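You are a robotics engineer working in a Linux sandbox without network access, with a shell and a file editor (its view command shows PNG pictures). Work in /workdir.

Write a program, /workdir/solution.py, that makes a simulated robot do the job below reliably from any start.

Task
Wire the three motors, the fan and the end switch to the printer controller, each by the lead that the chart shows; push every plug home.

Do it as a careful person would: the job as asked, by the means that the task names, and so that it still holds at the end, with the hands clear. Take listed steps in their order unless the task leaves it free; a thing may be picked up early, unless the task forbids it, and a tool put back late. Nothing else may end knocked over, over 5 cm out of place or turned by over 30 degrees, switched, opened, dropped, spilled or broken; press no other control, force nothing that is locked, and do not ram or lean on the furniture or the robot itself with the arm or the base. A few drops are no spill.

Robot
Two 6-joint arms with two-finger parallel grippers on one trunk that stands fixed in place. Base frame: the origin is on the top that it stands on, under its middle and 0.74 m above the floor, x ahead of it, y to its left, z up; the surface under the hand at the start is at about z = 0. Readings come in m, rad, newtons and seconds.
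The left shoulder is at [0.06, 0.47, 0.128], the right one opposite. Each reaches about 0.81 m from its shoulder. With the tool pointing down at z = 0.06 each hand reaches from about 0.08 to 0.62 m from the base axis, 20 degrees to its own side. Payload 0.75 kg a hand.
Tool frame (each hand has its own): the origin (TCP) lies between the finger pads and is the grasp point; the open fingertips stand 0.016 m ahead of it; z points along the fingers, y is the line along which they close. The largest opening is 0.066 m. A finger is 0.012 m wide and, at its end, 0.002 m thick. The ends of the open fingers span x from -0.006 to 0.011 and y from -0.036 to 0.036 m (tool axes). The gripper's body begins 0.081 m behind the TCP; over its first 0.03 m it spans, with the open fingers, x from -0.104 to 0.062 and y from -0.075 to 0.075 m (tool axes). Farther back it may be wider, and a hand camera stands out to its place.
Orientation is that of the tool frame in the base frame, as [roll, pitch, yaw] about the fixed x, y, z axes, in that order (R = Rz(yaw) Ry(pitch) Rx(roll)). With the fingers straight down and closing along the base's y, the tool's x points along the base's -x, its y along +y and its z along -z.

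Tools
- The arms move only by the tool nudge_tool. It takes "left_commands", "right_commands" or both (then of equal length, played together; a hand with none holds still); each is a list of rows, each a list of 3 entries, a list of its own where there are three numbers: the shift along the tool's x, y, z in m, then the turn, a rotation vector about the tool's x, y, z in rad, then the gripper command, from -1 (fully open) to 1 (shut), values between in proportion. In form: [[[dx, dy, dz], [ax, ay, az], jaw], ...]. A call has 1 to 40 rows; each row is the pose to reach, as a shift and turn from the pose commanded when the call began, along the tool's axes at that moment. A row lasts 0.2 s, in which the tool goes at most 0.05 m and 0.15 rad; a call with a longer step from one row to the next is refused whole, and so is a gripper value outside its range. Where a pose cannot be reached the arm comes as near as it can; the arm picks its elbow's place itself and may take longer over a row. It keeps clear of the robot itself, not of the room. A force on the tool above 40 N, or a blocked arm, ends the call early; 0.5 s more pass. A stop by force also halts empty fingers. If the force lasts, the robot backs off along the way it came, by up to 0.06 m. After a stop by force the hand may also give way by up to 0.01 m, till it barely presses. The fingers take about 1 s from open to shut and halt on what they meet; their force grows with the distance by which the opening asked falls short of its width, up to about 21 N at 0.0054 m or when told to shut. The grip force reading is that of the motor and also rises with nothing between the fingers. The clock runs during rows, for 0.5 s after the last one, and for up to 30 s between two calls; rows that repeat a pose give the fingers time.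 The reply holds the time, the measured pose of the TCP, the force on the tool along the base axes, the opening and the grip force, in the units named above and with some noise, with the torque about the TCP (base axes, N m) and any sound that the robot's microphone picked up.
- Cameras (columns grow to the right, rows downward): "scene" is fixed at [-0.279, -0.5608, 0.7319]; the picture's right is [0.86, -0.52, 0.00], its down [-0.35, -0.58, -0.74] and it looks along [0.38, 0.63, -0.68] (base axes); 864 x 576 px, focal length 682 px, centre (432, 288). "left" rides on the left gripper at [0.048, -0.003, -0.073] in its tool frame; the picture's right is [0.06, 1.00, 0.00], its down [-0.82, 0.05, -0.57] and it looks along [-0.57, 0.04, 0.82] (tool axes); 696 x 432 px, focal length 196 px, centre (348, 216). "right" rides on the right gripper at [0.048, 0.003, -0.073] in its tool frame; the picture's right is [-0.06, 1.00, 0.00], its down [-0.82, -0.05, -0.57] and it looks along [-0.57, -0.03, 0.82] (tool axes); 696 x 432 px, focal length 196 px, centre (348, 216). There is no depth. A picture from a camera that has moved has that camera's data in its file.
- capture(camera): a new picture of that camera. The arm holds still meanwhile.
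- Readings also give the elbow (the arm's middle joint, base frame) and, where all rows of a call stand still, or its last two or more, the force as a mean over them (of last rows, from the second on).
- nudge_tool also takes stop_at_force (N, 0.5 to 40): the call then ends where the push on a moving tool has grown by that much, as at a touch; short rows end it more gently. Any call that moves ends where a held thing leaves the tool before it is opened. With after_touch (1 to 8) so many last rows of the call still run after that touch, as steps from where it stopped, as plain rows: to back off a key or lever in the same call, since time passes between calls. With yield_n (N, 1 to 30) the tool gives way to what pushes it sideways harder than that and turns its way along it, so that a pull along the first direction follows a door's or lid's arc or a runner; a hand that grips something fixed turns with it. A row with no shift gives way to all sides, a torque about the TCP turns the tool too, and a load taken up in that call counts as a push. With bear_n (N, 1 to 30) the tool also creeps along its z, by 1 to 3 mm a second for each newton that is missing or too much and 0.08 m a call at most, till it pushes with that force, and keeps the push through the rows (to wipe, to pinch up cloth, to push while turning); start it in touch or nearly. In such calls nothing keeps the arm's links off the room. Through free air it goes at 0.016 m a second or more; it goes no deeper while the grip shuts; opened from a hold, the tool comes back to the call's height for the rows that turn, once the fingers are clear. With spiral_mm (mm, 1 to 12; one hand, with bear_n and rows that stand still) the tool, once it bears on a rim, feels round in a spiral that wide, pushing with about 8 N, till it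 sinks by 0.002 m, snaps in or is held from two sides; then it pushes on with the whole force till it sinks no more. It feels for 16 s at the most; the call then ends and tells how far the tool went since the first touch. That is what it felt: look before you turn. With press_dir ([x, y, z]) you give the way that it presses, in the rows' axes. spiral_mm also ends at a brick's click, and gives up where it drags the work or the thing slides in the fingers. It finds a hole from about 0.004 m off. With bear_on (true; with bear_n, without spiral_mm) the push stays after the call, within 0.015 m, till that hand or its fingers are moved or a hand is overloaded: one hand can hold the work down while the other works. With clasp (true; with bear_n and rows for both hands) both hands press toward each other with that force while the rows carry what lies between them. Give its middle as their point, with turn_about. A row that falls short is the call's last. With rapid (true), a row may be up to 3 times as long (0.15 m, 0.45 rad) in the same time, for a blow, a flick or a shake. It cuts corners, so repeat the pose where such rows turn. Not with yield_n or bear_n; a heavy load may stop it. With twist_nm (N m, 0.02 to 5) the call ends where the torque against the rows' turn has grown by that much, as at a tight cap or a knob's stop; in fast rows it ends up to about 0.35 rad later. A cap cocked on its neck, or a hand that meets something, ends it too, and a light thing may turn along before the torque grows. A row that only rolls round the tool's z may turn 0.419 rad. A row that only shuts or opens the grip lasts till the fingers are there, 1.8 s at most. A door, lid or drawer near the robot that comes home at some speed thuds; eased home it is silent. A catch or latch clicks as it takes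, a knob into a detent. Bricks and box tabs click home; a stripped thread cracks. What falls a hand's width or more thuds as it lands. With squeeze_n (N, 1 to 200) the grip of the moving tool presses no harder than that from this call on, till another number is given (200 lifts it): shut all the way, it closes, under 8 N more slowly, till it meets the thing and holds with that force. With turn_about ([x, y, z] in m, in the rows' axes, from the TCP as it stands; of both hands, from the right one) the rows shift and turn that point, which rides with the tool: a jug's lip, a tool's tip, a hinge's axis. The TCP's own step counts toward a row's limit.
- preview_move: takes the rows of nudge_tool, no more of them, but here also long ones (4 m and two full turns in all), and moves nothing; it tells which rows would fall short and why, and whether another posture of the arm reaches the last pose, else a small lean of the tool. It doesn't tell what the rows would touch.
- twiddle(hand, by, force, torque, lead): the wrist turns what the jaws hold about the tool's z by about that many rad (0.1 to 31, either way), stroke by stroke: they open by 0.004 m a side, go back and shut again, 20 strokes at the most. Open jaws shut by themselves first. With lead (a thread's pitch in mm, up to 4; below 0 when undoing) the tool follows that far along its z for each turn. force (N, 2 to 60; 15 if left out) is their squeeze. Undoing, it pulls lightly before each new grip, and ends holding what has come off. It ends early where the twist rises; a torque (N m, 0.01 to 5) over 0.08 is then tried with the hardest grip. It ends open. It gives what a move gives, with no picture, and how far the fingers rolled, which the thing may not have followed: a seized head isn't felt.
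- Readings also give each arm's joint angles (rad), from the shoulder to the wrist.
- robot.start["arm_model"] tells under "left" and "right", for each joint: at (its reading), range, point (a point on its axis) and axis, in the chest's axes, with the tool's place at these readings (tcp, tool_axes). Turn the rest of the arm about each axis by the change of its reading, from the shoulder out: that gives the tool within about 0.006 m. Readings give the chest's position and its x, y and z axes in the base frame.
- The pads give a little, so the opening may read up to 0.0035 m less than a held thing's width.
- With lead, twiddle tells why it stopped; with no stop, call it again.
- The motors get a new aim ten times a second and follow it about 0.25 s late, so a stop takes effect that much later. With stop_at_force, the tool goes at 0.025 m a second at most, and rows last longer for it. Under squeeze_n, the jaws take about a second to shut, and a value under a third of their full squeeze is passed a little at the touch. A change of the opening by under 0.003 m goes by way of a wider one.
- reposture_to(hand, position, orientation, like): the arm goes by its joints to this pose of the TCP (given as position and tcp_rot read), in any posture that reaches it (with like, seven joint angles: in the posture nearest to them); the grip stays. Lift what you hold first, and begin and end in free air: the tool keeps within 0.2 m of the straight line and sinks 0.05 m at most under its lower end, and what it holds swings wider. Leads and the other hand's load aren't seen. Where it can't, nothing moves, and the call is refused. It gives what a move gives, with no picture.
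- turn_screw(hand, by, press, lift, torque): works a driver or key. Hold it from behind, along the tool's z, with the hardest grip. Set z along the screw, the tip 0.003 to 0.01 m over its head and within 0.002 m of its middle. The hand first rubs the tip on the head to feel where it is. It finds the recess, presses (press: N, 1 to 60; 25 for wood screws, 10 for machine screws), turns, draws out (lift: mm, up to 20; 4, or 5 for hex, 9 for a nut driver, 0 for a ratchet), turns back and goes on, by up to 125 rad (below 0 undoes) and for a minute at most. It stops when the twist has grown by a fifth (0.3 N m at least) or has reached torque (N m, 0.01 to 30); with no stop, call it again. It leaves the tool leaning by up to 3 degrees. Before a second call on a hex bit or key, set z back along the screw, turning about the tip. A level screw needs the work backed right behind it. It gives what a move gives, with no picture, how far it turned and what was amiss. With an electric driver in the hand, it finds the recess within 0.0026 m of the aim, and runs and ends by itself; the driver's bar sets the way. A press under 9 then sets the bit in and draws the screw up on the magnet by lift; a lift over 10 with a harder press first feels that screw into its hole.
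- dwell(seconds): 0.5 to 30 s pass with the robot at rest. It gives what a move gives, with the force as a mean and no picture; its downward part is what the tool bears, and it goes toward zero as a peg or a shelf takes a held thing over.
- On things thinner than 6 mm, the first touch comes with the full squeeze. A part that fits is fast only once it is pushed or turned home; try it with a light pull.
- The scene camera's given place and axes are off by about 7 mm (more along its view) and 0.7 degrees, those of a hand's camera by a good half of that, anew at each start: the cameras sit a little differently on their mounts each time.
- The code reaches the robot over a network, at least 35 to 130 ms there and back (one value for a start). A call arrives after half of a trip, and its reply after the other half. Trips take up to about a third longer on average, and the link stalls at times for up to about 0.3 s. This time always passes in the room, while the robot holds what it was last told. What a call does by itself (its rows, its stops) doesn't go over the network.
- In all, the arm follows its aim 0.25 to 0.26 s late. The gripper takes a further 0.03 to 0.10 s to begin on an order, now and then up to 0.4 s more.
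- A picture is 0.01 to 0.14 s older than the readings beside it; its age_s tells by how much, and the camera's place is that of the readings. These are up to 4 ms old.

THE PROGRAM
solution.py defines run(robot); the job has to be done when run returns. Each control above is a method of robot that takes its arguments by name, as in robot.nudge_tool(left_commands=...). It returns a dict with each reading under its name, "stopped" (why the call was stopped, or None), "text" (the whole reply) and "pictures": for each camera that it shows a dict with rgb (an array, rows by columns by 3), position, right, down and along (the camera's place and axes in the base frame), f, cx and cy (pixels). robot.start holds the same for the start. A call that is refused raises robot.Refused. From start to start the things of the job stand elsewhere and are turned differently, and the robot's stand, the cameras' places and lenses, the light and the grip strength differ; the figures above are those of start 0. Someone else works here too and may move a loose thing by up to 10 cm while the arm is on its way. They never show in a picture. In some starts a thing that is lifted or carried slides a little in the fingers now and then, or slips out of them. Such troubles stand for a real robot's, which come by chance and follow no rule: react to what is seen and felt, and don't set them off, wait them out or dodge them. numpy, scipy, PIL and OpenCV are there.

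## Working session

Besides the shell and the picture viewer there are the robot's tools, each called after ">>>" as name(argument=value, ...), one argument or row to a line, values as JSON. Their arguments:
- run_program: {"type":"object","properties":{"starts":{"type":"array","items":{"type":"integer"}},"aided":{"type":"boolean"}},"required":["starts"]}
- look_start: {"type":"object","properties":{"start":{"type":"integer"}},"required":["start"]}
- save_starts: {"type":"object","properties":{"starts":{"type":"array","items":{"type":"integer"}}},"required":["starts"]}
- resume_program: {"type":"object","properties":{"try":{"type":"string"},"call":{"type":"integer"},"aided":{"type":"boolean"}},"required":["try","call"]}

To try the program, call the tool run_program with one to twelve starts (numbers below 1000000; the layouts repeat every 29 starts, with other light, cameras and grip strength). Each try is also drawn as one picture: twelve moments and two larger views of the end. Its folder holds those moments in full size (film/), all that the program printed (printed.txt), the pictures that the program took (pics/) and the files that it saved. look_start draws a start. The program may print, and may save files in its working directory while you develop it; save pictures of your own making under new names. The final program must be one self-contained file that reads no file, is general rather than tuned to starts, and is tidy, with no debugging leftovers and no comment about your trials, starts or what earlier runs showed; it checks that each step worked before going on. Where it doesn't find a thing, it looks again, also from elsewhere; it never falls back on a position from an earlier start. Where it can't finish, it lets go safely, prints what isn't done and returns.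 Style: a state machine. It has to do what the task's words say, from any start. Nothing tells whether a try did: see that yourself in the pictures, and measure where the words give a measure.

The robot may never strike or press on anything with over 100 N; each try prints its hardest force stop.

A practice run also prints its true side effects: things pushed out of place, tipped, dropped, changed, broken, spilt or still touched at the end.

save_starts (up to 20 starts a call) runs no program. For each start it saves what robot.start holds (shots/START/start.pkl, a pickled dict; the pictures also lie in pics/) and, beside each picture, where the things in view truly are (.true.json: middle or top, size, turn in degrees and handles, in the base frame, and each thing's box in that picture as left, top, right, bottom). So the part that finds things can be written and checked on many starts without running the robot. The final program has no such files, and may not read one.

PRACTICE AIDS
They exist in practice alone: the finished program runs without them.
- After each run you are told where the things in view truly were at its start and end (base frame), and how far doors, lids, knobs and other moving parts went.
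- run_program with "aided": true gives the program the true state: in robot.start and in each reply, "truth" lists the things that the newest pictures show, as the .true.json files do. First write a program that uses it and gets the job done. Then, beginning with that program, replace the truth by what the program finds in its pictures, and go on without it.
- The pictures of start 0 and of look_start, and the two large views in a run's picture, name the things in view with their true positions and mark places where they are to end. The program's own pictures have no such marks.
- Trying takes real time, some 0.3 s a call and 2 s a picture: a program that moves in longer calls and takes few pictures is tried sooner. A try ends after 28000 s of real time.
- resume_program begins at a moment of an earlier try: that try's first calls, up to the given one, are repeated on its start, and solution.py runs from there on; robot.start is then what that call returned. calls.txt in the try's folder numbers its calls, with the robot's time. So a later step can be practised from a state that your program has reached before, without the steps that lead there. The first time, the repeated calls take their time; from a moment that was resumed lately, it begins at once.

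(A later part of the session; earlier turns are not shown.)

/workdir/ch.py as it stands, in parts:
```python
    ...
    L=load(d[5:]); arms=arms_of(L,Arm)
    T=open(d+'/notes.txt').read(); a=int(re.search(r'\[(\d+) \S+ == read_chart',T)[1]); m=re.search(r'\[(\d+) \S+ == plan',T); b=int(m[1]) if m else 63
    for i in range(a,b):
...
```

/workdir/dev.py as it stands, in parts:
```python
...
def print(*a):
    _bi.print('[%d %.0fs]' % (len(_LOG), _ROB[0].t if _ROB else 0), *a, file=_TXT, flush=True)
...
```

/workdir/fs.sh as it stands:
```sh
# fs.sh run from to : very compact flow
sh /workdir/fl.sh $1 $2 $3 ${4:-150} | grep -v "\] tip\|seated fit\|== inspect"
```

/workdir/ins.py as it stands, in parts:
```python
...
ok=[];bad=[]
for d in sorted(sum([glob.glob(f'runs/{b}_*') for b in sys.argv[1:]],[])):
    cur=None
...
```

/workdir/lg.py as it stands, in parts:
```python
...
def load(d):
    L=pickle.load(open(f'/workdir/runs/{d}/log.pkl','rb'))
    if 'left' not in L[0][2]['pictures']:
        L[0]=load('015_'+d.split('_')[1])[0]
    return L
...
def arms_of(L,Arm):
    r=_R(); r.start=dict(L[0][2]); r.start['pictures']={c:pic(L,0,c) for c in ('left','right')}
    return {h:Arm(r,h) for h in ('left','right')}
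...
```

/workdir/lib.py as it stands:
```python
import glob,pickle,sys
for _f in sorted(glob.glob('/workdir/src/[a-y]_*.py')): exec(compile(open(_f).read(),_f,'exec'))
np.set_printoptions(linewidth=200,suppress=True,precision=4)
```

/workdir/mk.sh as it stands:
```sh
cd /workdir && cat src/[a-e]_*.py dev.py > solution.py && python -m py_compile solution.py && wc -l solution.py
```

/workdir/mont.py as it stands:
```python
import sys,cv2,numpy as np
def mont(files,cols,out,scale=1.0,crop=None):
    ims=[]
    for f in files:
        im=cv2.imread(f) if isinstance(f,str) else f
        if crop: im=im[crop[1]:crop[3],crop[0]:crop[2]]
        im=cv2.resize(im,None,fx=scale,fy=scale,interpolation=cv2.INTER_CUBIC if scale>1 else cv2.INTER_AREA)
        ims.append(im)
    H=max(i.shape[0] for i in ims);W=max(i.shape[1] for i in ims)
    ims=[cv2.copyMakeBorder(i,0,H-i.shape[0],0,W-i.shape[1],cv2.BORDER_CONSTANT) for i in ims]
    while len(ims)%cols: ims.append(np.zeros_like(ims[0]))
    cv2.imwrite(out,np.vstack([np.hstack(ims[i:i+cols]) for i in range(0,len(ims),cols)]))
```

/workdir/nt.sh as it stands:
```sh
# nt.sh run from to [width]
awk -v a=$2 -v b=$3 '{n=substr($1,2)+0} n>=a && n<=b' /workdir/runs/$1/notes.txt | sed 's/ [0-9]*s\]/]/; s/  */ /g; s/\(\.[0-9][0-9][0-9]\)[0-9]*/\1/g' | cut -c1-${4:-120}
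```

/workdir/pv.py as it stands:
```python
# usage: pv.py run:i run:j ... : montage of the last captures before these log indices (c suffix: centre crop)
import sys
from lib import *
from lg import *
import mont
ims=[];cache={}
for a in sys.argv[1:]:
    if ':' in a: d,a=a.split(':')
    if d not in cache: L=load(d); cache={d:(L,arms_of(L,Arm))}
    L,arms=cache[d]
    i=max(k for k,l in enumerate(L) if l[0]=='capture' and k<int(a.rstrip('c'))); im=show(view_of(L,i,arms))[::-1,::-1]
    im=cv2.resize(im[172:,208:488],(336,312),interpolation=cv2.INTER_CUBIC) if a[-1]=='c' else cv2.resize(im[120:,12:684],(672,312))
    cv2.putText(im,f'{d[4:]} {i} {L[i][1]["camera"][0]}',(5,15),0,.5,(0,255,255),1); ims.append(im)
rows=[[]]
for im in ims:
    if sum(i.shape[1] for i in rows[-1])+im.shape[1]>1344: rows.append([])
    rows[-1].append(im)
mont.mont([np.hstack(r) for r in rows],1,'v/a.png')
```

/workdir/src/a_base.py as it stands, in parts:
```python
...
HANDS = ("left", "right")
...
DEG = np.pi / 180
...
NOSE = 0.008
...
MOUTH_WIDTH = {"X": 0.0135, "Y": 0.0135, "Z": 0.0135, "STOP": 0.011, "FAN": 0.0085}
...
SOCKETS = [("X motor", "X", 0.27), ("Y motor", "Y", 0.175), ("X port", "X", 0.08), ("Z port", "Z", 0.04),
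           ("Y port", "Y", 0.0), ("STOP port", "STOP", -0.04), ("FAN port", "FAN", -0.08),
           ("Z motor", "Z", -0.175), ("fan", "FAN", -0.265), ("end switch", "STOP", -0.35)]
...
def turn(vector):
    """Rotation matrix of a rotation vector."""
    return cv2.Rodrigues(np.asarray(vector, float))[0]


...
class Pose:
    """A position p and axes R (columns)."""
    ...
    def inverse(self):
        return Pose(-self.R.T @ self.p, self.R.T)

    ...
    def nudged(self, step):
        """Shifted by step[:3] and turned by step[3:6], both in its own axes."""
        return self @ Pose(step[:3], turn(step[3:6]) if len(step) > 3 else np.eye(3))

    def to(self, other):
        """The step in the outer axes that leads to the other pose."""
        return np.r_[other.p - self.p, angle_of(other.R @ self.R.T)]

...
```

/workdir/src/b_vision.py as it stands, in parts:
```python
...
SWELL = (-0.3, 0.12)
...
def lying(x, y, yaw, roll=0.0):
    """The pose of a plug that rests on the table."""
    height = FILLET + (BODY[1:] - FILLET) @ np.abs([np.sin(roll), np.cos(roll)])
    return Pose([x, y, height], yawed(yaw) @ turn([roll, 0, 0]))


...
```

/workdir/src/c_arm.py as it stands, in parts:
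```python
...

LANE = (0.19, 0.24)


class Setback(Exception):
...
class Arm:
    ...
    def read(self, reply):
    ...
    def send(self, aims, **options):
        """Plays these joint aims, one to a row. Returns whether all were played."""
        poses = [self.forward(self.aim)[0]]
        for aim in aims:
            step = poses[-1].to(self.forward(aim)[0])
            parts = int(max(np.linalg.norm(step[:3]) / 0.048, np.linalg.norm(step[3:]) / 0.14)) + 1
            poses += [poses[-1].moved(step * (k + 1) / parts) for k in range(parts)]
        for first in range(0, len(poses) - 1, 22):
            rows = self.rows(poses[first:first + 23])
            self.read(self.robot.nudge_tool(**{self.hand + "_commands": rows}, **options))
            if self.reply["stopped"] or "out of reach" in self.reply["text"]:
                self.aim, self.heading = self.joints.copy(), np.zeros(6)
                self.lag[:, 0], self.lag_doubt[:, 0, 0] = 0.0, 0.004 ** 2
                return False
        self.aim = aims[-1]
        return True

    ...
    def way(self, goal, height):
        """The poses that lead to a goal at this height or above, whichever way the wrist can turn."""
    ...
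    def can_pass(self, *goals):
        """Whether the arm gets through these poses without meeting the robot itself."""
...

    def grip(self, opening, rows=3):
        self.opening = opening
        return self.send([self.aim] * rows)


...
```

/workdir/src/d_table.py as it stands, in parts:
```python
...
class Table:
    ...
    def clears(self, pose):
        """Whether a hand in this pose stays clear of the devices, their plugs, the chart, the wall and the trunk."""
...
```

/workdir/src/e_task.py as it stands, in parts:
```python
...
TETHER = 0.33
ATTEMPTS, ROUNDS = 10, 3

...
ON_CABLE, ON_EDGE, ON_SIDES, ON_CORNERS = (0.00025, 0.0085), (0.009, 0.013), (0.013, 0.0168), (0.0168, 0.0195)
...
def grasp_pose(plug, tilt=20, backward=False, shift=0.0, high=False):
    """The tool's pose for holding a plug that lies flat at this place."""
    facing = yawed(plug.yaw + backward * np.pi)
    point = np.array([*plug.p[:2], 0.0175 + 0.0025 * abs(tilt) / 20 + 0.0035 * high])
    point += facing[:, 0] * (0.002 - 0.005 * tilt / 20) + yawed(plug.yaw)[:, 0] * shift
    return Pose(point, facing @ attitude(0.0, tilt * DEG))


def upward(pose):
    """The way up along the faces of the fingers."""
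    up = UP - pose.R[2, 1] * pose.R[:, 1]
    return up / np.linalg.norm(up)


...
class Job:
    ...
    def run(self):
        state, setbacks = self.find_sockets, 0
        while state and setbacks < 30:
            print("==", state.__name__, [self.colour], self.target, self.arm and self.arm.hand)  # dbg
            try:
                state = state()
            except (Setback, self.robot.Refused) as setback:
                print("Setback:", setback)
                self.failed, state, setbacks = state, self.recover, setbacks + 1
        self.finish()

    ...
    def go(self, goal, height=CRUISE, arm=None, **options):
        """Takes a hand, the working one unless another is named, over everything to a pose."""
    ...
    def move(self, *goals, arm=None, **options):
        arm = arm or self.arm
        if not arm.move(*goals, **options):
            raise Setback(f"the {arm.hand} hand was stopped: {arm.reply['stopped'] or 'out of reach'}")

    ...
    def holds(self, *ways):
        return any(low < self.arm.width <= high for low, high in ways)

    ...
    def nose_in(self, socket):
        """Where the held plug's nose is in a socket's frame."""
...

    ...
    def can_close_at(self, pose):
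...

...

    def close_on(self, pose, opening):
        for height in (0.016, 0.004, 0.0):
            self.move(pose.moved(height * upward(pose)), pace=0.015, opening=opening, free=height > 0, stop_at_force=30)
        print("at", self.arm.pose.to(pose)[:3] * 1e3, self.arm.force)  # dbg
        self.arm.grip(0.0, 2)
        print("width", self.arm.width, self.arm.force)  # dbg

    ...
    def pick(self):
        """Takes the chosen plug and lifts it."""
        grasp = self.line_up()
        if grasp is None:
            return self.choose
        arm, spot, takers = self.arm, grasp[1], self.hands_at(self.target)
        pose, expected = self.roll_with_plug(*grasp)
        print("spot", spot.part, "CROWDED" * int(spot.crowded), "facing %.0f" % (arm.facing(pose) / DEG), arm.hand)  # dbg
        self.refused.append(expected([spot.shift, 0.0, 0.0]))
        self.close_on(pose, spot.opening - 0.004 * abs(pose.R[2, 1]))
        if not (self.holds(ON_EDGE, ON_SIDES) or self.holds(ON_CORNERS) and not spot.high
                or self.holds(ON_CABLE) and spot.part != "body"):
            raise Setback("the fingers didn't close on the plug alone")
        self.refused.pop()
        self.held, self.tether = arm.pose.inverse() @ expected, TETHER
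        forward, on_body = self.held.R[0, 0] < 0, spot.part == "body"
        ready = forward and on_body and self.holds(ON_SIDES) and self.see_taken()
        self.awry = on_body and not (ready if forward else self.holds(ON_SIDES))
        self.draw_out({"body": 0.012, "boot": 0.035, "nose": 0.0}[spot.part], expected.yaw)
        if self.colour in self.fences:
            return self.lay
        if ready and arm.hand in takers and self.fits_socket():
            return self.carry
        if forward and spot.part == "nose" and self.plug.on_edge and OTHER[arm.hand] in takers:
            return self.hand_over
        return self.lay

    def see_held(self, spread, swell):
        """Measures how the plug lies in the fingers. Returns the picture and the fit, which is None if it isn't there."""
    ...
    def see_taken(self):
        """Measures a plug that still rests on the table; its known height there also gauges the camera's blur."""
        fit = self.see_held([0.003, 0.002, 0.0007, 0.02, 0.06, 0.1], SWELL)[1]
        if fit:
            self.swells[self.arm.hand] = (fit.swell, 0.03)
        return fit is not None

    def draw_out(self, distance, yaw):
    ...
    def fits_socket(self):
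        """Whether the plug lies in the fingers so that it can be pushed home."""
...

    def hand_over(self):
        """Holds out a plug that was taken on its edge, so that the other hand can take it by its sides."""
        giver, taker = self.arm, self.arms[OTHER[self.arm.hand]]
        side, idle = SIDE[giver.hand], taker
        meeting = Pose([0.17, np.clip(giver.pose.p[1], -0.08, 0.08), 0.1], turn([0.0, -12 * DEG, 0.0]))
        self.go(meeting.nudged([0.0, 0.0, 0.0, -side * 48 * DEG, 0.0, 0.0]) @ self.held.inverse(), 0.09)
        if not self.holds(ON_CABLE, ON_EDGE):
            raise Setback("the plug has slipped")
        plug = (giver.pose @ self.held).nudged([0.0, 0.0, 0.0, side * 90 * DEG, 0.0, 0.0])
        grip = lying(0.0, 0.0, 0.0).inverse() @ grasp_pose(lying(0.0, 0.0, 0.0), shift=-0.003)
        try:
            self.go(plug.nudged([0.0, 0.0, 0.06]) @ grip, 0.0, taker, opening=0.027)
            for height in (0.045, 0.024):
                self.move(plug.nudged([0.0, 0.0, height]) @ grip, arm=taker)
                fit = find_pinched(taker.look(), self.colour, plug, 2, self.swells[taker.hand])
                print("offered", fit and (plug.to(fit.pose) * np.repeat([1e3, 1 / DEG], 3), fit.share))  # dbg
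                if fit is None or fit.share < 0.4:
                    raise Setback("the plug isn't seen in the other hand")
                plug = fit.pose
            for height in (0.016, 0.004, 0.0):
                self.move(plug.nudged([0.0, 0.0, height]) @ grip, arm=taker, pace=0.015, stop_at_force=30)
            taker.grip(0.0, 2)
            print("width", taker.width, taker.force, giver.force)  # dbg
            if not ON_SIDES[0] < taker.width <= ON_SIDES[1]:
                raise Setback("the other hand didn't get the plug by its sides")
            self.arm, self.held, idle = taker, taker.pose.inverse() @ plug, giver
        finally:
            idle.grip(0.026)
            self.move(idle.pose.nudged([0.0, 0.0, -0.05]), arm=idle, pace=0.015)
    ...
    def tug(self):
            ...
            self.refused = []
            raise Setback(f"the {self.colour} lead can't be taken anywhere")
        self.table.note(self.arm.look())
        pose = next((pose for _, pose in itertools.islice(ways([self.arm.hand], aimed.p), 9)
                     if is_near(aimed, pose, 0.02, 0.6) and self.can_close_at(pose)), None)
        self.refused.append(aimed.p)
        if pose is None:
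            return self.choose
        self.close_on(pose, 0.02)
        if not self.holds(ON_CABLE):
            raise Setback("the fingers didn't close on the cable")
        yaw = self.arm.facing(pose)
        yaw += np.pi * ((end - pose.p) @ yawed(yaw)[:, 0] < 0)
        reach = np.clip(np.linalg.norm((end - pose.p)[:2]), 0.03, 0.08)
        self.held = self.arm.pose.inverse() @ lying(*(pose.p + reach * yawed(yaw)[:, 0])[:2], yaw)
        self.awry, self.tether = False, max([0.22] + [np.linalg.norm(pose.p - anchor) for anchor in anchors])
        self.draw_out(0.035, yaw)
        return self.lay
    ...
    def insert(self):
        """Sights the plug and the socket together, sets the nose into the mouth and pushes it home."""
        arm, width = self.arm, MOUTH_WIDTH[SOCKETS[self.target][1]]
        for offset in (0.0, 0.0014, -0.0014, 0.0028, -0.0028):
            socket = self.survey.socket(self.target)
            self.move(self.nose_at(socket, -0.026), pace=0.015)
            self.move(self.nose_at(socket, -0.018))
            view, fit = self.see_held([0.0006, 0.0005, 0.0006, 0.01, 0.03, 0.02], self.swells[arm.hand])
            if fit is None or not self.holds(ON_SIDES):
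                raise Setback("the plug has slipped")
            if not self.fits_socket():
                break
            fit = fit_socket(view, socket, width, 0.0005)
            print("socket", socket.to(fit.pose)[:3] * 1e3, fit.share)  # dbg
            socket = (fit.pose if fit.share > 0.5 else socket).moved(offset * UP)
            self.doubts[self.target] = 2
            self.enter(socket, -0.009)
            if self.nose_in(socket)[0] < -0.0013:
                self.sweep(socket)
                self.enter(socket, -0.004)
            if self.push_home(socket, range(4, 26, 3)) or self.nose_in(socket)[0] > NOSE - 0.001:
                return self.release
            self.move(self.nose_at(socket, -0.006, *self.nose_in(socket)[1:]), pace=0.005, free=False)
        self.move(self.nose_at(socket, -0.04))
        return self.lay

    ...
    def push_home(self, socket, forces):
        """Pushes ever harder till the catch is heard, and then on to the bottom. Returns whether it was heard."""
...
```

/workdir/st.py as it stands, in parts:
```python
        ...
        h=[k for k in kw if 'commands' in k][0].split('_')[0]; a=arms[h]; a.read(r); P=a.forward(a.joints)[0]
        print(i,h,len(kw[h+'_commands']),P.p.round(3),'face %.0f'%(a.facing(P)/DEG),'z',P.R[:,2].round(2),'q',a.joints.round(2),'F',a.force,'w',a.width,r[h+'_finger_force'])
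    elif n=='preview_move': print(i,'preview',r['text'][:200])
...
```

View /workdir/v/a.png

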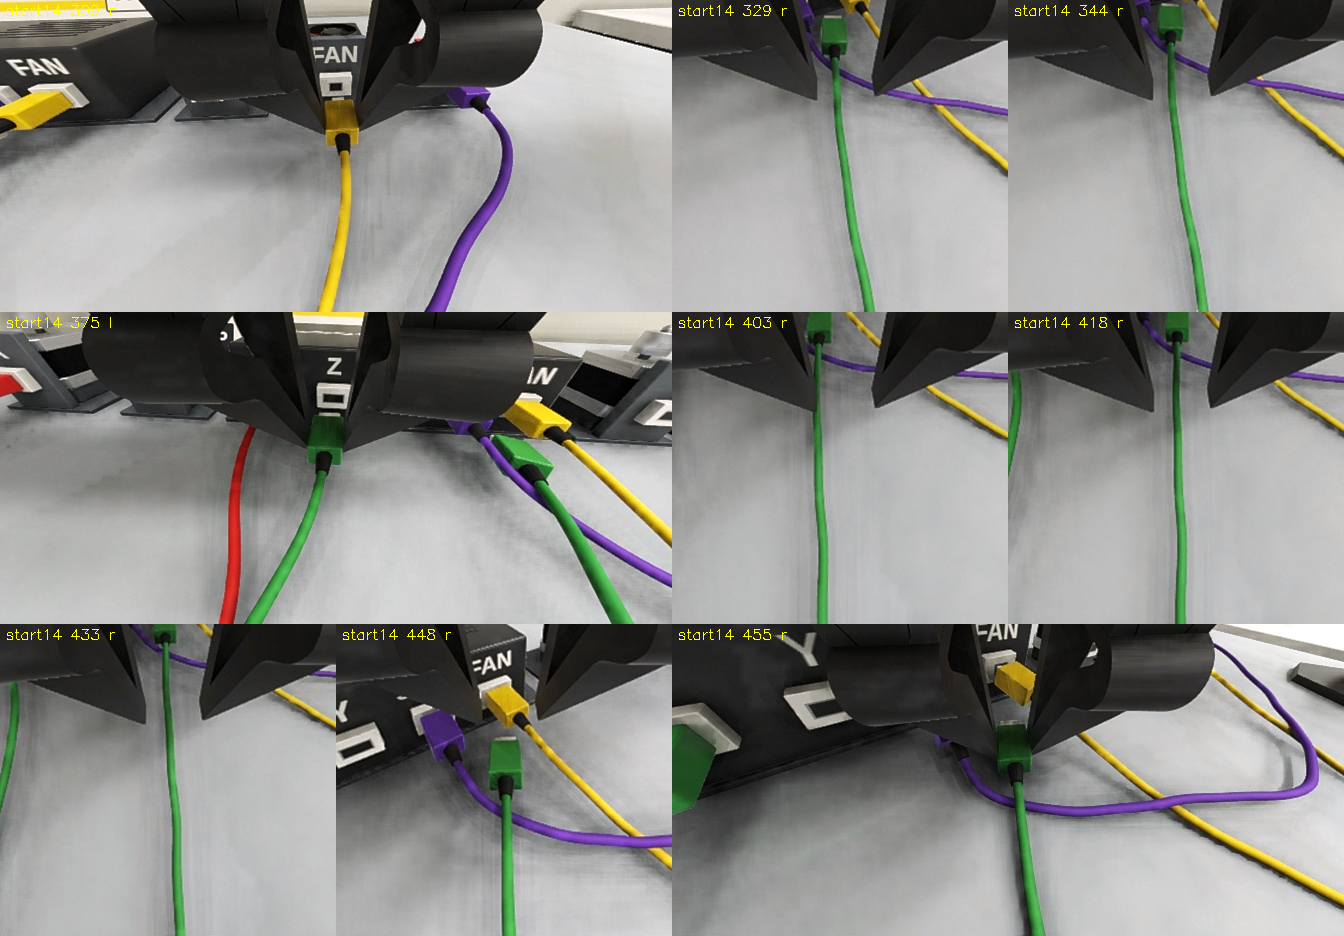

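```bash
cd /workdir && cat > tg.py <<'E'
import sys,re
from lib import *
from lg import *
for d in sorted(sum([glob.glob(f'runs/{b}_*') for b in sys.argv[1:]],[])):
    T=open(d+'/notes.txt').read().split('\n'); st=None; L=None
    for n,l in enumerate(T):
        m=re.match(r"\[(\d+) \d+s\] == (\w+) \['?(\w+)",l)
        if m: st=m[2]; col=m[3]
        m=re.match(r'\[(\d+) \d+s\] width',l)
        if m and st=='tug':
            if L is None: L=load(d[5:]); arms=arms_of(L,Arm)
            i=int(m[1])-1; h=[k for k in L[i][1] if k.endswith('commands')][0][:-9]; a=arms[h]; a.errors=L[i][3][HANDS.index(h)]; a.read(L[i][2]); r=L[i][2]
            a0=a.pose
            tip=a0([0,0,0.016])
            print(d[5:],i,col,h,'w %.4f f %.1f'%(r[h+'_width'],r[h+'_finger_force']),'tip',tip.round(4),'tilt %.0f'%(np.arccos(-a0.R[2,2])/DEG),'Fz',a.force[2],'FAIL'*('Setback' in T[n+1]), 'next w %.4f'%L[min(i+2,len(L)-1)][2].get(h+'_width',-1))
E
python tg.py 019
```

```text
019_start10 339 red right w 0.0023 f 21.2 tip [ 0.1397 -0.2014  0.0004] tilt 0 Fz 7.1  next w 0.0023
019_start10 447 red left w 0.0027 f 21.0 tip [ 0.1839 -0.0676  0.0022] tilt 0 Fz -0.1  next w 0.0027
019_start13 329 green right w 0.0001 f 31.2 tip [ 0.2056 -0.0375  0.0005] tilt 0 Fz 2.9 FAIL next w 0.0258
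019_start13 396 green right w 0.0007 f 32.9 tip [ 0.1957 -0.0297  0.0002] tilt 0 Fz 4.2  next w 0.0007
019_start14 334 green right w 0.0000 f 28.2 tip [ 0.2085 -0.0428  0.0005] tilt 0 Fz 5.9 FAIL next w 0.0257
019_start14 349 green right w 0.0000 f 28.5 tip [ 0.1941 -0.0378  0.0007] tilt 0 Fz 7.1 FAIL next w 0.0261
019_start14 408 green right w 0.0000 f 27.8 tip [ 0.199  -0.0312  0.0007] tilt 0 Fz 5.2 FAIL next w 0.0259
019_start14 423 green right w 0.0000 f 28.9 tip [ 0.1934 -0.0316  0.0003] tilt 0 Fz 4.6 FAIL next w 0.0261
019_start14 438 green right w 0.0000 f 29.9 tip [ 0.1837 -0.0272  0.0005] tilt 0 Fz 1.4 FAIL next w 0.0259
019_start15 377 red left w 0.0022 f 32.9 tip [ 0.2285 -0.0198 -0.0013] tilt 0 Fz 1.2  next w 0.0022
019_start16 450 yellow left w 0.0000 f 24.1 tip [0.2522 0.0059 0.    ] tilt 0 Fz 1.8 FAIL next w 0.0257
019_start16 942 yellow right w 0.0010 f 29.2 tip [ 0.1798 -0.0356  0.0009] tilt 0 Fz 2.8  next w 0.0010
019_start16 1010 red left w 0.0028 f 28.8 tip [0.2122 0.006  0.0025] tilt 0 Fz 1.7  next w 0.0028
019_start16 1105 yellow right w 0.0013 f 28.9 tip [0.1821 0.0388 0.0015] tilt 0 Fz 2.2  next w 0.0013
019_start17 346 green right w 0.0021 f 22.0 tip [ 0.2008 -0.0539  0.0008] tilt 0 Fz 5.5  next w 0.0020
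019_start17 687 green left w 0.0026 f 22.0 tip [ 0.1405  0.0372 -0.0002] tilt 0 Fz 3.2  next w 0.0028
019_start17 1077 purple right w 0.0051 f 21.7 tip [ 0.1081 -0.1337  0.0002] tilt 0 Fz 5.7  next w 0.0052
019_start17 1110 purple right w 0.0000 f 15.6 tip [ 0.1825 -0.0695  0.0006] tilt 0 Fz 6.9 FAIL next w 0.0264
```

```bash
cd /workdir && python - <<'E'
p='src/c_arm.py'; s=open(p).read()
def rep(a,b):
    global s
    assert s.count(a)==1,(s.count(a),a)
    s=s.replace(a,b)
rep('''    def grip(self, opening, rows=3):
        self.opening = opening
        return self.send([self.aim] * rows)
''','''    def grip(self, opening, rows=3, squeeze=FULL_SQUEEZE):
        self.opening = opening
        return self.send([self.aim] * rows, squeeze_n=squeeze)
''')
rep('''LANE = (0.19, 0.24)
''','''LANE = (0.19, 0.24)
FULL_SQUEEZE, LIGHT_SQUEEZE = 200, 8
''')
open(p,'w').write(s)
p='src/e_task.py'; s=open(p).read()
rep("def close_on(self, pose, opening):","def close_on(self, pose, opening, squeeze=FULL_SQUEEZE):")
rep("        self.arm.grip(0.0, 2)\n","        self.arm.grip(0.0, 2, squeeze)\n")
rep("self.close_on(pose, 0.02)\n","self.close_on(pose, 0.02, LIGHT_SQUEEZE)\n")
open(p,'w').write(s)
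E
sh fs.sh 019_start17 40 1240 125 | grep -v "held \[\|width\|near" | sed 's/\[.bo.*//' | cut -c1-100 | head -130
```

```text
[43] == plan [None] None left
[53] {0: 'red', 1: 'blue', 2: 'red', 3: 'green', 4: 'blue', 5: 'purple', 6: 'yellow', 7: 'green', 8:
[53] plugs green [<green 0.181 0.184 z5.9 yaw38 s0.85>, <green 0.231 0.121 z5.7 yaw37 s0.82>] 
[58] spot body facing 38 left
[66] lay at [0.16 0.017 0.006] -25.0 
[77] plugs green [<green 0.180 0.180 z8.1 yaw21 s0.89 R84>, <green 0.162 0.018 z5.3 yaw-22 s0.84>] 
[77] plugs red [<red 0.215 -0.168 z5.3 yaw20 s0.72>, <red 0.250 -0.236 z9.0 yaw22 s0.79 R-30>] 
[83] spot body facing 26 right
[91] lay at [0.164 0.08 0.006] 0.0 
[102] plugs red [<red 0.168 0.078 z6.3 yaw37 s0.87>, <red 0.213 -0.175 z8.5 yaw-19 s0.88 R-82>] 
[108] spot body facing 38 left
[118] == insert  0 left
[142] plugs red [<red 0.174 -0.041 z5.6 yaw-46 s0.77>] 
[148] spot body facing -46 left
[158] == insert  2 left
[179] plugs yellow [<yellow 0.171 -0.267 z5.8 yaw-8 s0.85>, <yellow 0.159 -0.346 z6.4 yaw-8 s0.82>] 
[183] spot body facing -9 right
[193] == insert  6 right
[218] plugs yellow [<yellow 0.161 -0.345 z6.4 yaw-60 s0.85>] 
[233] spot body facing -61 right
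[243] == insert  8 right
[263] plugs purple [<purple 0.208 0.058 z5.6 yaw20 s0.84>, <purple 0.225 -0.008 z6.1 yaw13 s0.85>] 
[267] spot body facing 12 right
[277] == insert  9 right
[298] plugs purple [<purple 0.173 0.001 z5.8 yaw74 s0.85>] 
[303] spot body facing 74 right
[313] == insert  5 right
[337] plugs green [<green 0.179 0.181 z5.9 yaw30 s0.85>, <green 0.219 -0.088 z6.6 yaw-50 s0.72>] 
[337] == tug  7 left
[350] lay at [ 0.188 -0.015 0.006] 0.0 
[361] plugs green [<green 0.180 0.182 z5.4 yaw28 s0.86>, <green 0.178 -0.018 z5.9 yaw-10 s0.82>] 
[365] spot body facing -12 right
[375] == insert  7 right
[396] plugs green [<green 0.173 0.155 z6.2 yaw73 s0.79>] 
[400] spot body facing 74 left
[410] == insert  3 left
[415] lay at [0.18 0.04 0.006] 0.0 
[426] plugs green [<green 0.191 0.039 z6.2 yaw-26 s0.86>] 
[430] spot body facing -26 left
[445] lay at [ 0.188 -0. 0.006] 0.0 
[456] plugs green [<green 0.187 0.012 z6.4 yaw-24 s0.89>] 
[460] spot body facing -28 left
[468] lay at [0.18 0.104 0.006] 10.0 
[479] plugs green [<green 0.187 0.101 z6.2 yaw35 s0.89>] 
[483] spot body facing 33 left
[491] lay at [0.172 0.036 0.006] 75.0 
[502] plugs green [<green 0.186 0.044 z6.5 yaw23 s0.81>] 
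[509] spot body facing 23 left
[516] lay at [ 0.172 -0.004 0.006] -59.999 AWRY
[527] plugs green [<green 0.203 0.034 z6.6 yaw20 s0.86 R-8>] 
[534] spot nose facing 19 left
[540] == hand_over  3 left
[540] Setback: the left hand has no way to [0.19 0.048 0.111]
[542] lay at [0.18 0.124 0.006] 80.000 
[553] plugs blue [<blue 0.213 0.401 z5.6 yaw14 s0.80>, <blue 0.235 0.324 z5.9 yaw16 s0.78>] 
[560] spot body facing 16 left
[570] == insert  1 left
[592] plugs blue [<blue 0.226 0.313 z5.8 yaw51 s0.83>] 
[596] spot body facing 51 left
[606] == insert  4 left
[658] plugs green [<green 0.187 0.074 z8.0 yaw55 s0.34 R88>] 
[680] plugs green [<green 0.186 0.073 z8.0 yaw51 s0.43 COV R-90>] 
[680] == tug  3 left
[691] lay at [0.18 0.006 0.006] 0.0 
[707] plugs green [<green 0.156 -0.008 z7.9 yaw15 s0.78 R89>] 
[711] spot nose facing 15 right
[717] == hand_over  3 right
[723] offered (array([-1.189, 0.294, 1.825, 0.288, -0.082, -0.518]), 0.882)
[725] offered (array([-1.215, 0.357, 0.555, 0.082, 0.714, -0.968]), 0.862)
[735] lay at [ 0.18 -0.042 0.006] 0.0 
[739] << nudge_tool ["left hand out of reach, approached as far as the arm can: row 1 (row 1: the ar
[746] plugs green [<green 0.170 -0.039 z8.4 yaw20 s0.63 R88>] 
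[752] spot nose facing 23 right
[758] == hand_over  3 right
[764] offered (array([-1.499, -0.346, 1.905, 1.067, -5.467, -5.173]), 0.833)
[766] offered (array([-1.286, 0.981, 1.001, 0.195, 2.435, 0.473]), 0.873)
[778] == insert  3 left
[791] sweep
[809] << nudge_tool ['stopped in row 1 (left hand): the arm was blocked; the commanded pose is now t
[810] << nudge_tool ['stopped in row 4 (left hand): the arm was blocked; the commanded pose is now t
[825] << nudge_tool ['stopped in row 5 (left hand): the arm was blocked; the commanded pose is now t
[826] << nudge_tool ['stopped in row 4 (left hand): the arm was blocked; the commanded pose is now t
[841] plugs green [<green 0.271 0.034 z9.3 yaw20 s0.63 R38>] 
[848] rolled 19.477 15
[848] spot body facing 21 left
[854] lay at [0.148 0.023 0.006] 0.0 
[867] plugs green [<green 0.193 -0.075 z8.0 yaw-124 s0.65 R86>] 
[875] spot body facing -124 left
[882] lay at [ 0.132 -0.017 0.006] 0.0 AWRY
[884] << nudge_tool ['heard: pop, pop']
[943] plugs purple [<purple 0.055 0.034 z7.8 yaw151 s0.79 R87>, <purple 0.263 -0.301 z8.1 yaw153 s0.
[966] plugs purple [<purple 0.056 0.032 z7.9 yaw152 s0.70 R-86>, <purple 0.264 -0.301 z6.1 yaw-29 s0
[978] plugs purple [<purple 0.056 0.032 z7.9 yaw152 s0.70 R-86>, <purple 0.264 -0.301 z6.1 yaw-28 s0
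[993] plugs purple [<purple 0.055 0.033 z7.9 yaw150 s0.64 R-88>, <purple 0.266 -0.298 z6.4 yaw-44 s0
[997] spot boot facing -28 left
[1004] lay at [ 0.22 -0.127 0.006] -29.999 
[1013] unwind
[1026] plugs purple [<purple 0.226 -0.121 z6.1 yaw-14 s0.82>, <purple 0.261 -0.286 z8.0 yaw2 s0.57 R
[1030] spot body facing -16 right
[1040] == insert  5 right
[1066] plugs purple [<purple 0.256 -0.283 z7.9 yaw-4 s0.61 R85>] 
[1066] == tug  9 right
[1069] plugs purple [<purple 0.256 -0.283 z7.9 yaw-4 s0.61 R85>] 
[1069] == tug  9 right
[1081] lay at [ 0.188 -0.12 0.006] 0.0 
[1100] plugs purple [<purple 0.252 -0.283 z9.3 yaw-13 s0.66 R63>] 
[1100] == tug  9 right
[1103] plugs purple [<purple 0.252 -0.283 z9.3 yaw-13 s0.66 R63>] 
[1103] == tug  9 right
[1111] Setback: the fingers didn't close on the cable
[1121] plugs purple [<purple 0.253 -0.277 z6.2 yaw178 s0.63 R-37>] 
[1121] == tug  9 right
[1124] plugs purple [<purple 0.253 -0.277 z6.2 yaw178 s0.63 R-37>] 
[1133] spot boot CROWDED facing -18 right
[1140] lay at [ 0.172 -0.258 0.006] 0.0 
[1151] plugs purple [<purple 0.177 -0.266 z6.2 yaw-21 s0.86>] 
[1155] spot body facing -22 right
[1165] == insert  9 right
[1184] plugs green [<green 0.140 -0.068 z8.1 yaw-29 s0.60 R-89>] 
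[1188] spot nose facing -30 right
[1194] == hand_over  3 right
[1194] Setback: the right hand has no way to [ 0.189 -0.086 0.11 ]
[1196] lay at [0.18 0.024 0.006] 0.0 AWRY
[1207] plugs green [<green 0.183 0.022 z7.5 yaw9 s0.70 R-89>] 
[1212] spot nose facing 7 right
[1218] == hand_over  3 right
[1224] offered (array([ -1.424, -1.783, -0.083, 3.629, -14.91 , -14.869]), 0.940)
[1226] offered (array([-0.388, 0.113, 0.721, 0.154, 2.379, 1.558]), 0.872)
[1238] == insert  3 left
```

View /workdir/runs/019_start17/film.png

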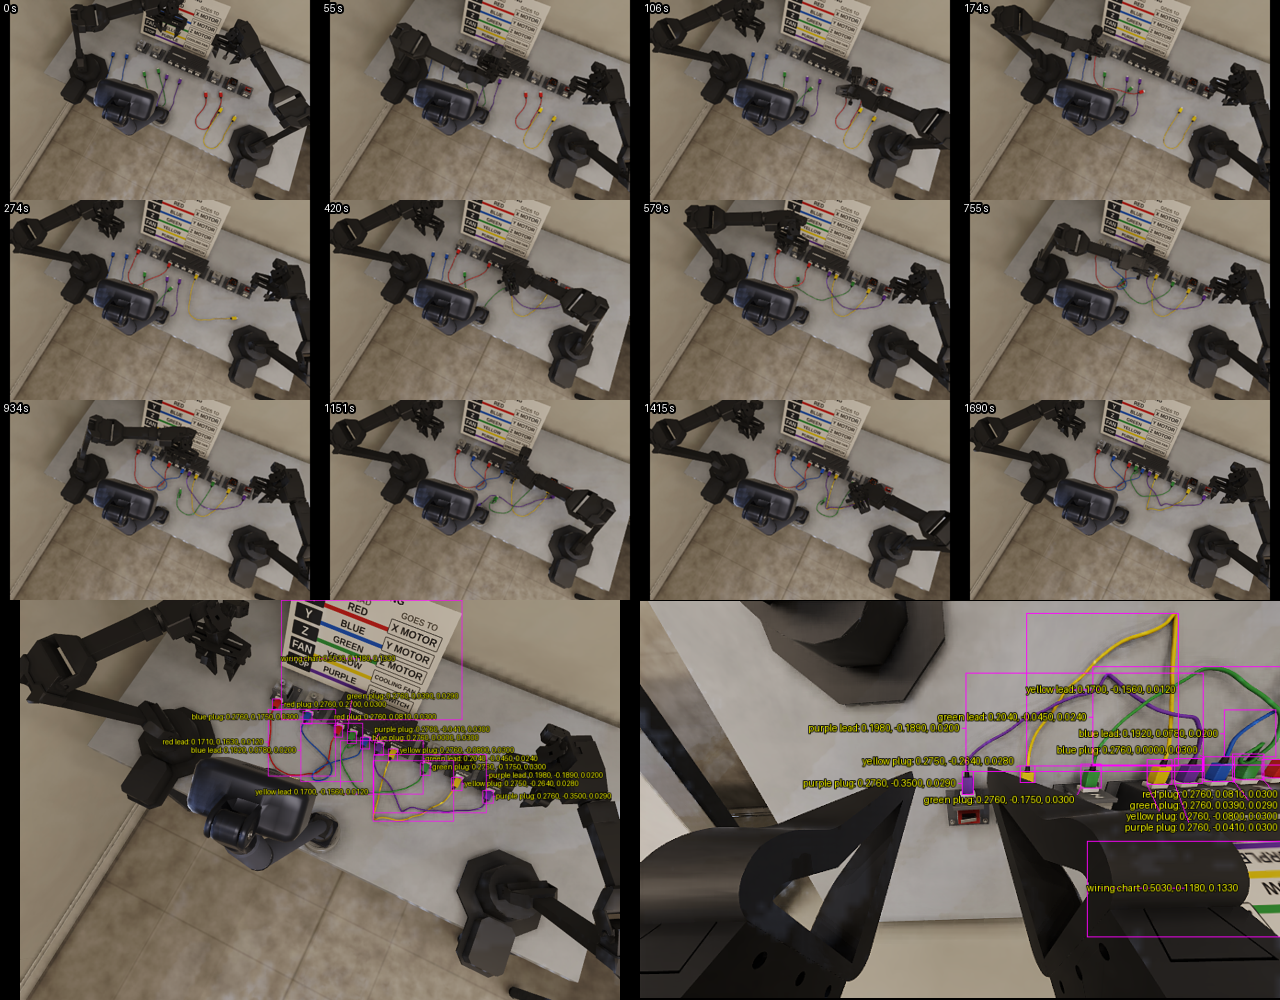

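```bash
cd /workdir && sh nt.sh 019_start17 396 540 110 | grep "held \[\|tip \[\|width\|near\|== insert\|lay at\|at \[" | head -60; sh nt.sh 019_start17 776 830 110 | grep -v "as was asked" | head -50; python pv.py 019_start17:407c 414c 437c 444c 467c 490c 515c 540c 782c 803c 820c 832c
```

```text
[399] near <green 0.174 0.156 z5.5 yaw74 s0.63> bo boX no 
[403] at [-0.177 0.332 0.202] [-0.6 -0.7 1.7]
[404] width 0.015 [-1.3 4.2 3.4]
[405] held [ 3.609 1.012 12.003] [-11.767 14.616 73.699] 0.888 -0.297
[407] tip [ 5.291 -1.027 -0.987] 37.491
[410] == insert ['green'] 3 left
[413] held [ 6.469 0.791 11.074] [ 0.552 -12.995 -0.388] 0.999 -0.295
[413] tip [ 7.932 -0.729 -1.815] 24.407
[415] lay at [0.18 0.04 0.006] 0.0 
[429] near <green 0.190 0.040 z7.0 yaw-26 s0.34> bo bo no 
[433] at [-0.152 -0.537 -1.841] [ 0. -0.4 3.3]
[434] width 0.015 [-0.6 0.3 4.5]
[435] held [-0.68 1.046 11.859] [ 5.551 25.97 -27.486] 0.812 -0.291
[437] tip [ 2.559 -0.966 -3.35 ] 46.373
[445] lay at [ 0.188 -0. 0.006] 0.0 
[459] near <green 0.187 0.012 z6.2 yaw-28 s0.35> bo bo no 
[463] at [-0.473 0.099 -0.944] [ 0.2 -0.6 2.7]
[464] width 0.014 [0.7 2.8 1.7]
[465] held [1.477 0.736 9.013] [ 5.313 21.389 -27.956] 0.999 -0.276
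[467] tip [ 5.767 -0.688 -4.22 ] 41.847
[468] lay at [0.18 0.104 0.006] 10.0 
[482] near <green 0.189 0.103 z6.1 yaw33 s0.36 R11> bo boX no 
[486] at [-0.867 0.233 0.103] [-0.1 -2.1 3.3]
[487] width 0.015 [-1. -0.5 2.8]
[488] held [4.27 0.983 8.159] [-7.307 18.951 32.764] 0.999 -0.255
[490] tip [ 8.306 -0.907 -3.297] 39.955
[491] lay at [0.172 0.036 0.006] 75.0 
[505] near <green 0.187 0.044 z9.0 yaw24 s0.79 R57> bo^ bo noX 
[508] near <green 0.187 0.044 z8.9 yaw23 s0.79 R57> bo bo noX 
[512] at [-0.238 0.619 -0.004] [-0.2 1.1 3.3]
[513] width 0.018 [-0.1 -2. 6. ]
[516] lay at [ 0.172 -0.004 0.006] -59.999 AWRY
[530] near <green 0.203 0.034 z9.8 yaw19 s0.83 R59> bo bo no 
[533] near <green 0.203 0.034 z9.1 yaw19 s0.86 R60> bo bo no 
[537] at [-0.997 0.605 -1.058] [ 0.4 -0.2 4. ]
[538] width 0.003 [ 0.3 -0.4 3.8]
[777] carried [ 0.3 -0.2 2.6] 0.015
[778] == insert ['green'] 3 left
[781] held [-2.004 0.615 16.55 ] [ 0.252 1.484 -0.781] 0.901 -0.285
[781] tip [-2.068 -0.608 -0.224] 21.530
[781] socket [-0.346 0.139 -0.096] 0.999
[784] aim [-2.765 -0.785 -0.84 ]
[787] aim [-2.426 -1.028 1.22 ]
[790] aim [-1.154 -1.252 0.072]
[791] touch [-1.625 -1.011 0.047] [-3.7 6.4 0. ]
[791] sweep
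[795] aim [-1.621 -0.916 0.729]
[798] aim [-1.408 -3.059 0.538]
[801] aim [-1.532 -0.07 1.619]
[802] touch [ 1.837 -0.44 0.042] [-2.6 6.4 1.3]
[803] push 4 [ 3.68 -1.475 0.496] [-5.6 4.4 4.3]
[804] push 7 [ 3.83 -1.774 0.693] [-9.3 3.8 3.6]
[805] push 10 [ 3.96 -1.93 0.051] [-10.1 -2.2 1.9]
[806] push 13 [ 4.133 -1.769 -0.103] [-15.6 5.2 0.7]
[807] push 16 [ 4.194 -1.334 -0.563] [-17.6 -2.3 0.4]
[808] push 19 [ 4.562 0.255 -0.396] [-19.1 -2.4 -0.6]
[809] << nudge_tool ['stopped in row 1 (left hand): the arm was blocked; the commanded pose is now the measure
[809] push 22 [ 4.138 0.721 -0.333] [-1.4 5.2 0.2]
[810] << nudge_tool ['stopped in row 4 (left hand): the arm was blocked; the commanded pose is now the measure
[810] push 25 [ 4.951 0.845 -1.811] [-1.7 5.5 -0.5]
[814] held [-5.501 0.707 12.794] [ 0.448 -9.764 -0.348] 0.999 -0.282
[814] tip [-4.732 -0.725 -4.257] 11.797
[814] socket [-0.144 0.008 0.128] 0.525
[817] aim [-2.339 0.556 -0.637]
[818] touch [ 1.474 -0.373 0.142] [-2.8 6. 0. ]
[819] push 4 [4.301 0.105 1.79 ] [-6. 5.9 1. ]
[820] push 7 [ 6.918 -0.952 3.283] [-9.1 8.2 3.8]
[821] push 10 [ 7.049 -1.544 3.294] [-13.9 6.8 2.4]
[822] push 13 [ 6.863 -1.903 2.932] [-15.8 3.5 4.7]
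[823] push 16 [ 7.044 -1.994 2.671] [-15.3 -3.9 5.9]
[824] push 19 [ 7.48 -1.788 1.351] [-17.5 -4.7 4.7]
[825] << nudge_tool ['stopped in row 5 (left hand): the arm was blocked; the commanded pose is now the measure
[825] push 22 [ 7.989 -1.538 -0.188] [ 0.9 -2.5 1.7]
[826] << nudge_tool ['stopped in row 4 (left hand): the arm was blocked; the commanded pose is now the measure
[826] push 25 [7.935 0.501 0.251] [-1.8 4.8 -0.4]
[826] == release ['green'] 3 left
[830] seated fit [-2.632 -2.15 -0.002] 1.505 0.334 0.423
[830] == choose ['green'] 3 left
[830] == inspect ['green'] 3 left
```

View /workdir/v/a.png

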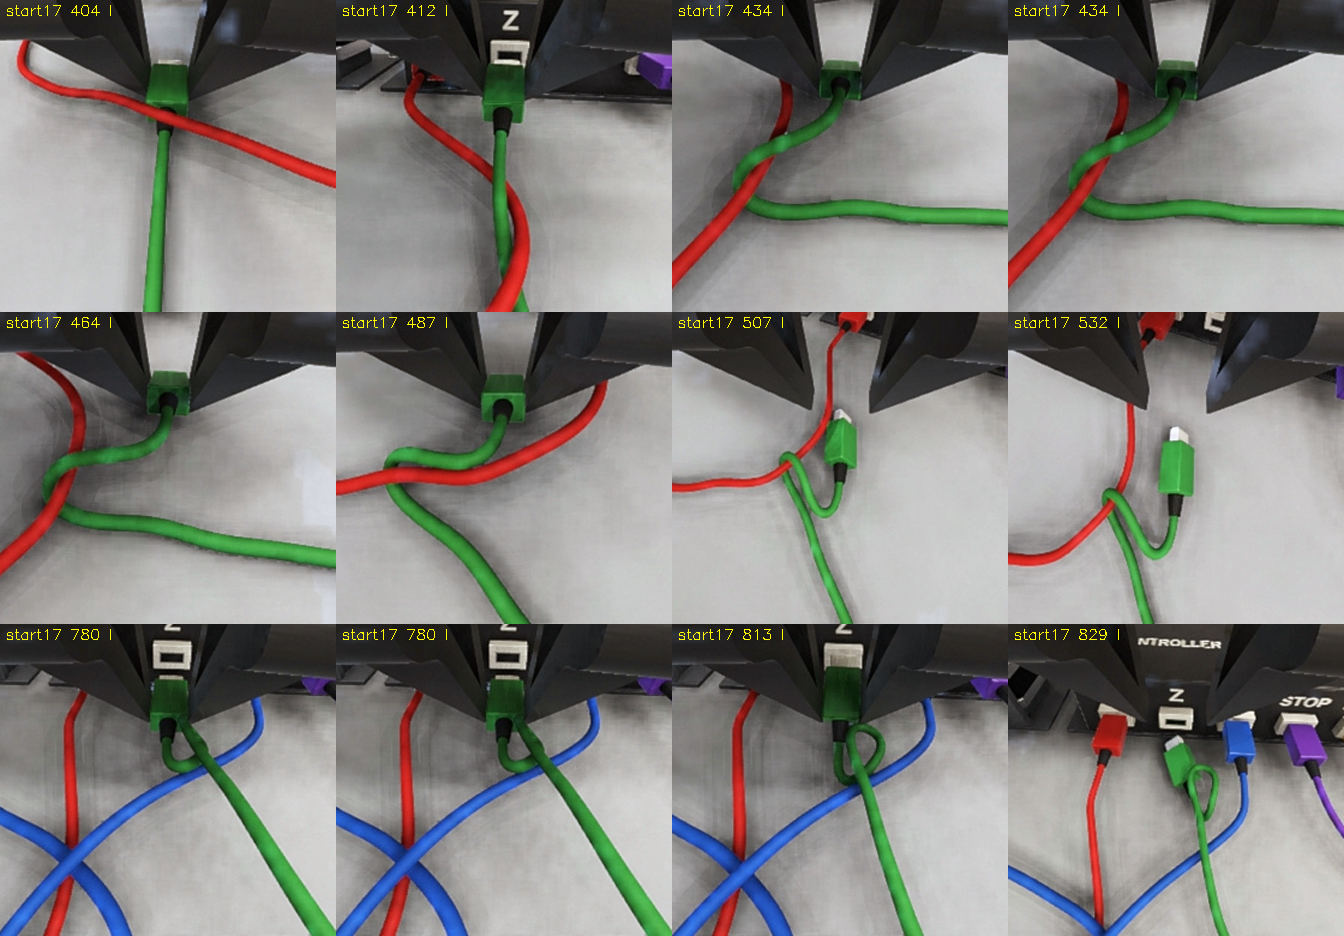

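```bash
cd /workdir && python - <<'E'
p='src/e_task.py'; s=open(p).read()
def rep(a,b):
    global s
    assert s.count(a)==1,(s.count(a),a)
    s=s.replace(a,b)
rep('''def upward(pose):''','''def grasp_in_air(plug, shift=0.0):
    """The tool's pose for holding a plug, however that is turned."""
    flat = lying(0.0, 0.0, 0.0)
    return plug @ flat.inverse() @ grasp_pose(flat, shift=shift)


def upward(pose):''')
rep('''        ready = forward and on_body and self.holds(ON_SIDES) and self.see_taken()
''','''        ready = forward and on_body and self.see_taken() and (self.fits_socket() or self.take_again())
''')
rep('''        fit = self.see_held([0.003, 0.002, 0.0007, 0.02, 0.06, 0.1], SWELL)[1]
        if fit:
            self.swells[self.arm.hand] = (fit.swell, 0.03)
        return fit is not None
''','''        fit = self.see_held([0.003, 0.002, 0.0007, 0.02, 0.06, 0.1], SWELL)[1] if self.holds(ON_SIDES) else None
        if fit:
            self.swells[self.arm.hand] = (fit.swell, 0.03)
        return fit is not None

    def take_again(self):
        """Shifts the grasp to suit a plug that its cable holds askew. Returns whether it is held by its sides."""
        plug = self.arm.pose @ self.held
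        pose = grasp_in_air(plug, -0.001)
        pose.p[2] = max(pose.p[2], 0.018)
        if self.table.clears(pose) and self.can_close_at(pose):
            print("again", self.arm.pose.to(pose) * np.repeat([1e3, 1 / DEG], 3))  # dbg
            self.arm.grip(0.023)
            self.move(pose, pace=0.005, free=False)
            self.arm.grip(0.0, 2)
            self.held = self.arm.pose.inverse() @ plug
        return self.see_taken()
''')
rep('''        meeting = Pose([0.17, np.clip(giver.pose.p[1], -0.08, 0.08), 0.1], turn([0.0, -12 * DEG, 0.0]))
        self.go(meeting.nudged([0.0, 0.0, 0.0, -side * 48 * DEG, 0.0, 0.0]) @ self.held.inverse(), 0.09)
''','''        slant = turn([0.0, -12 * DEG, 0.0]) @ turn([-side * 48 * DEG, 0.0, 0.0])
        offers = sorted((Pose([0.17, y, 0.1], slant) @ self.held.inverse() for y in np.linspace(-0.08, 0.08, 5)),
                        key=lambda offer: np.linalg.norm(offer.p - giver.pose.p))
        self.go(next((offer for offer in offers if giver.can_pass(*giver.way(offer, 0.09))), offers[0]), 0.09)
''')
rep('''        grip = lying(0.0, 0.0, 0.0).inverse() @ grasp_pose(lying(0.0, 0.0, 0.0), shift=-0.003)
        try:
            self.go(plug.nudged([0.0, 0.0, 0.06]) @ grip, 0.0, taker, opening=0.027)
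            for height in (0.045, 0.024):
                self.move(plug.nudged([0.0, 0.0, height]) @ grip, arm=taker)
''','''
        def above(height):
            return grasp_in_air(plug.nudged([0.0, 0.0, height]), -0.003)

        try:
            self.go(above(0.06), 0.0, taker, opening=0.027)
            for height in (0.045, 0.024):
                self.move(above(height), arm=taker)
''')
rep("self.move(plug.nudged([0.0, 0.0, height]) @ grip, arm=taker, pace=0.015, stop_at_force=30)","self.move(above(height), arm=taker, pace=0.015, stop_at_force=30)")
rep('''        arm, width = self.arm, MOUTH_WIDTH[SOCKETS[self.target][1]]
''','''        arm, width = self.arm, MOUTH_WIDTH[SOCKETS[self.target][1]]
        gauge = [0.0006, 0.0005, 0.0006, 0.01, 0.03, 0.02], self.swells[arm.hand]
''')
rep("view, fit = self.see_held([0.0006, 0.0005, 0.0006, 0.01, 0.03, 0.02], self.swells[arm.hand])","view, fit = self.see_held(*gauge)")
rep('''            if self.push_home(socket, range(4, 26, 3)) or self.nose_in(socket)[0] > NOSE - 0.001:
''','''            if (self.push_home(socket, range(4, 26, 3))
                    or self.see_held(*gauge)[1] and self.nose_in(socket)[0] > NOSE - 0.001):
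''')
rep("ATTEMPTS, ROUNDS = 10, 3","ATTEMPTS, ROUNDS, SETBACKS = 10, 4, 40")
rep("setbacks < 30","setbacks < SETBACKS")
open(p,'w').write(s)
E
sh mk.sh; sed -n '/def pick/,/def see_held/p' src/e_task.py
```

```text
1735 solution.py
    def pick(self):
        """Takes the chosen plug and lifts it."""
        grasp = self.line_up()
        if grasp is None:
            return self.choose
        arm, spot, takers = self.arm, grasp[1], self.hands_at(self.target)
        pose, expected = self.roll_with_plug(*grasp)
        print("spot", spot.part, "CROWDED" * int(spot.crowded), "facing %.0f" % (arm.facing(pose) / DEG), arm.hand)  # dbg
        self.refused.append(expected([spot.shift, 0.0, 0.0]))
        self.close_on(pose, spot.opening - 0.004 * abs(pose.R[2, 1]))
        if not (self.holds(ON_EDGE, ON_SIDES) or self.holds(ON_CORNERS) and not spot.high
                or self.holds(ON_CABLE) and spot.part != "body"):
            raise Setback("the fingers didn't close on the plug alone")
        self.refused.pop()
        self.held, self.tether = arm.pose.inverse() @ expected, TETHER
        forward, on_body = self.held.R[0, 0] < 0, spot.part == "body"
        ready = forward and on_body and self.see_taken() and (self.fits_socket() or self.take_again())
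        self.awry = on_body and not (ready if forward else self.holds(ON_SIDES))
        self.draw_out({"body": 0.012, "boot": 0.035, "nose": 0.0}[spot.part], expected.yaw)
        if self.colour in self.fences:
            return self.lay
        if ready and arm.hand in takers and self.fits_socket():
            return self.carry
        if forward and spot.part == "nose" and self.plug.on_edge and OTHER[arm.hand] in takers:
            return self.hand_over
        return self.lay

    def see_held(self, spread, swell):
```

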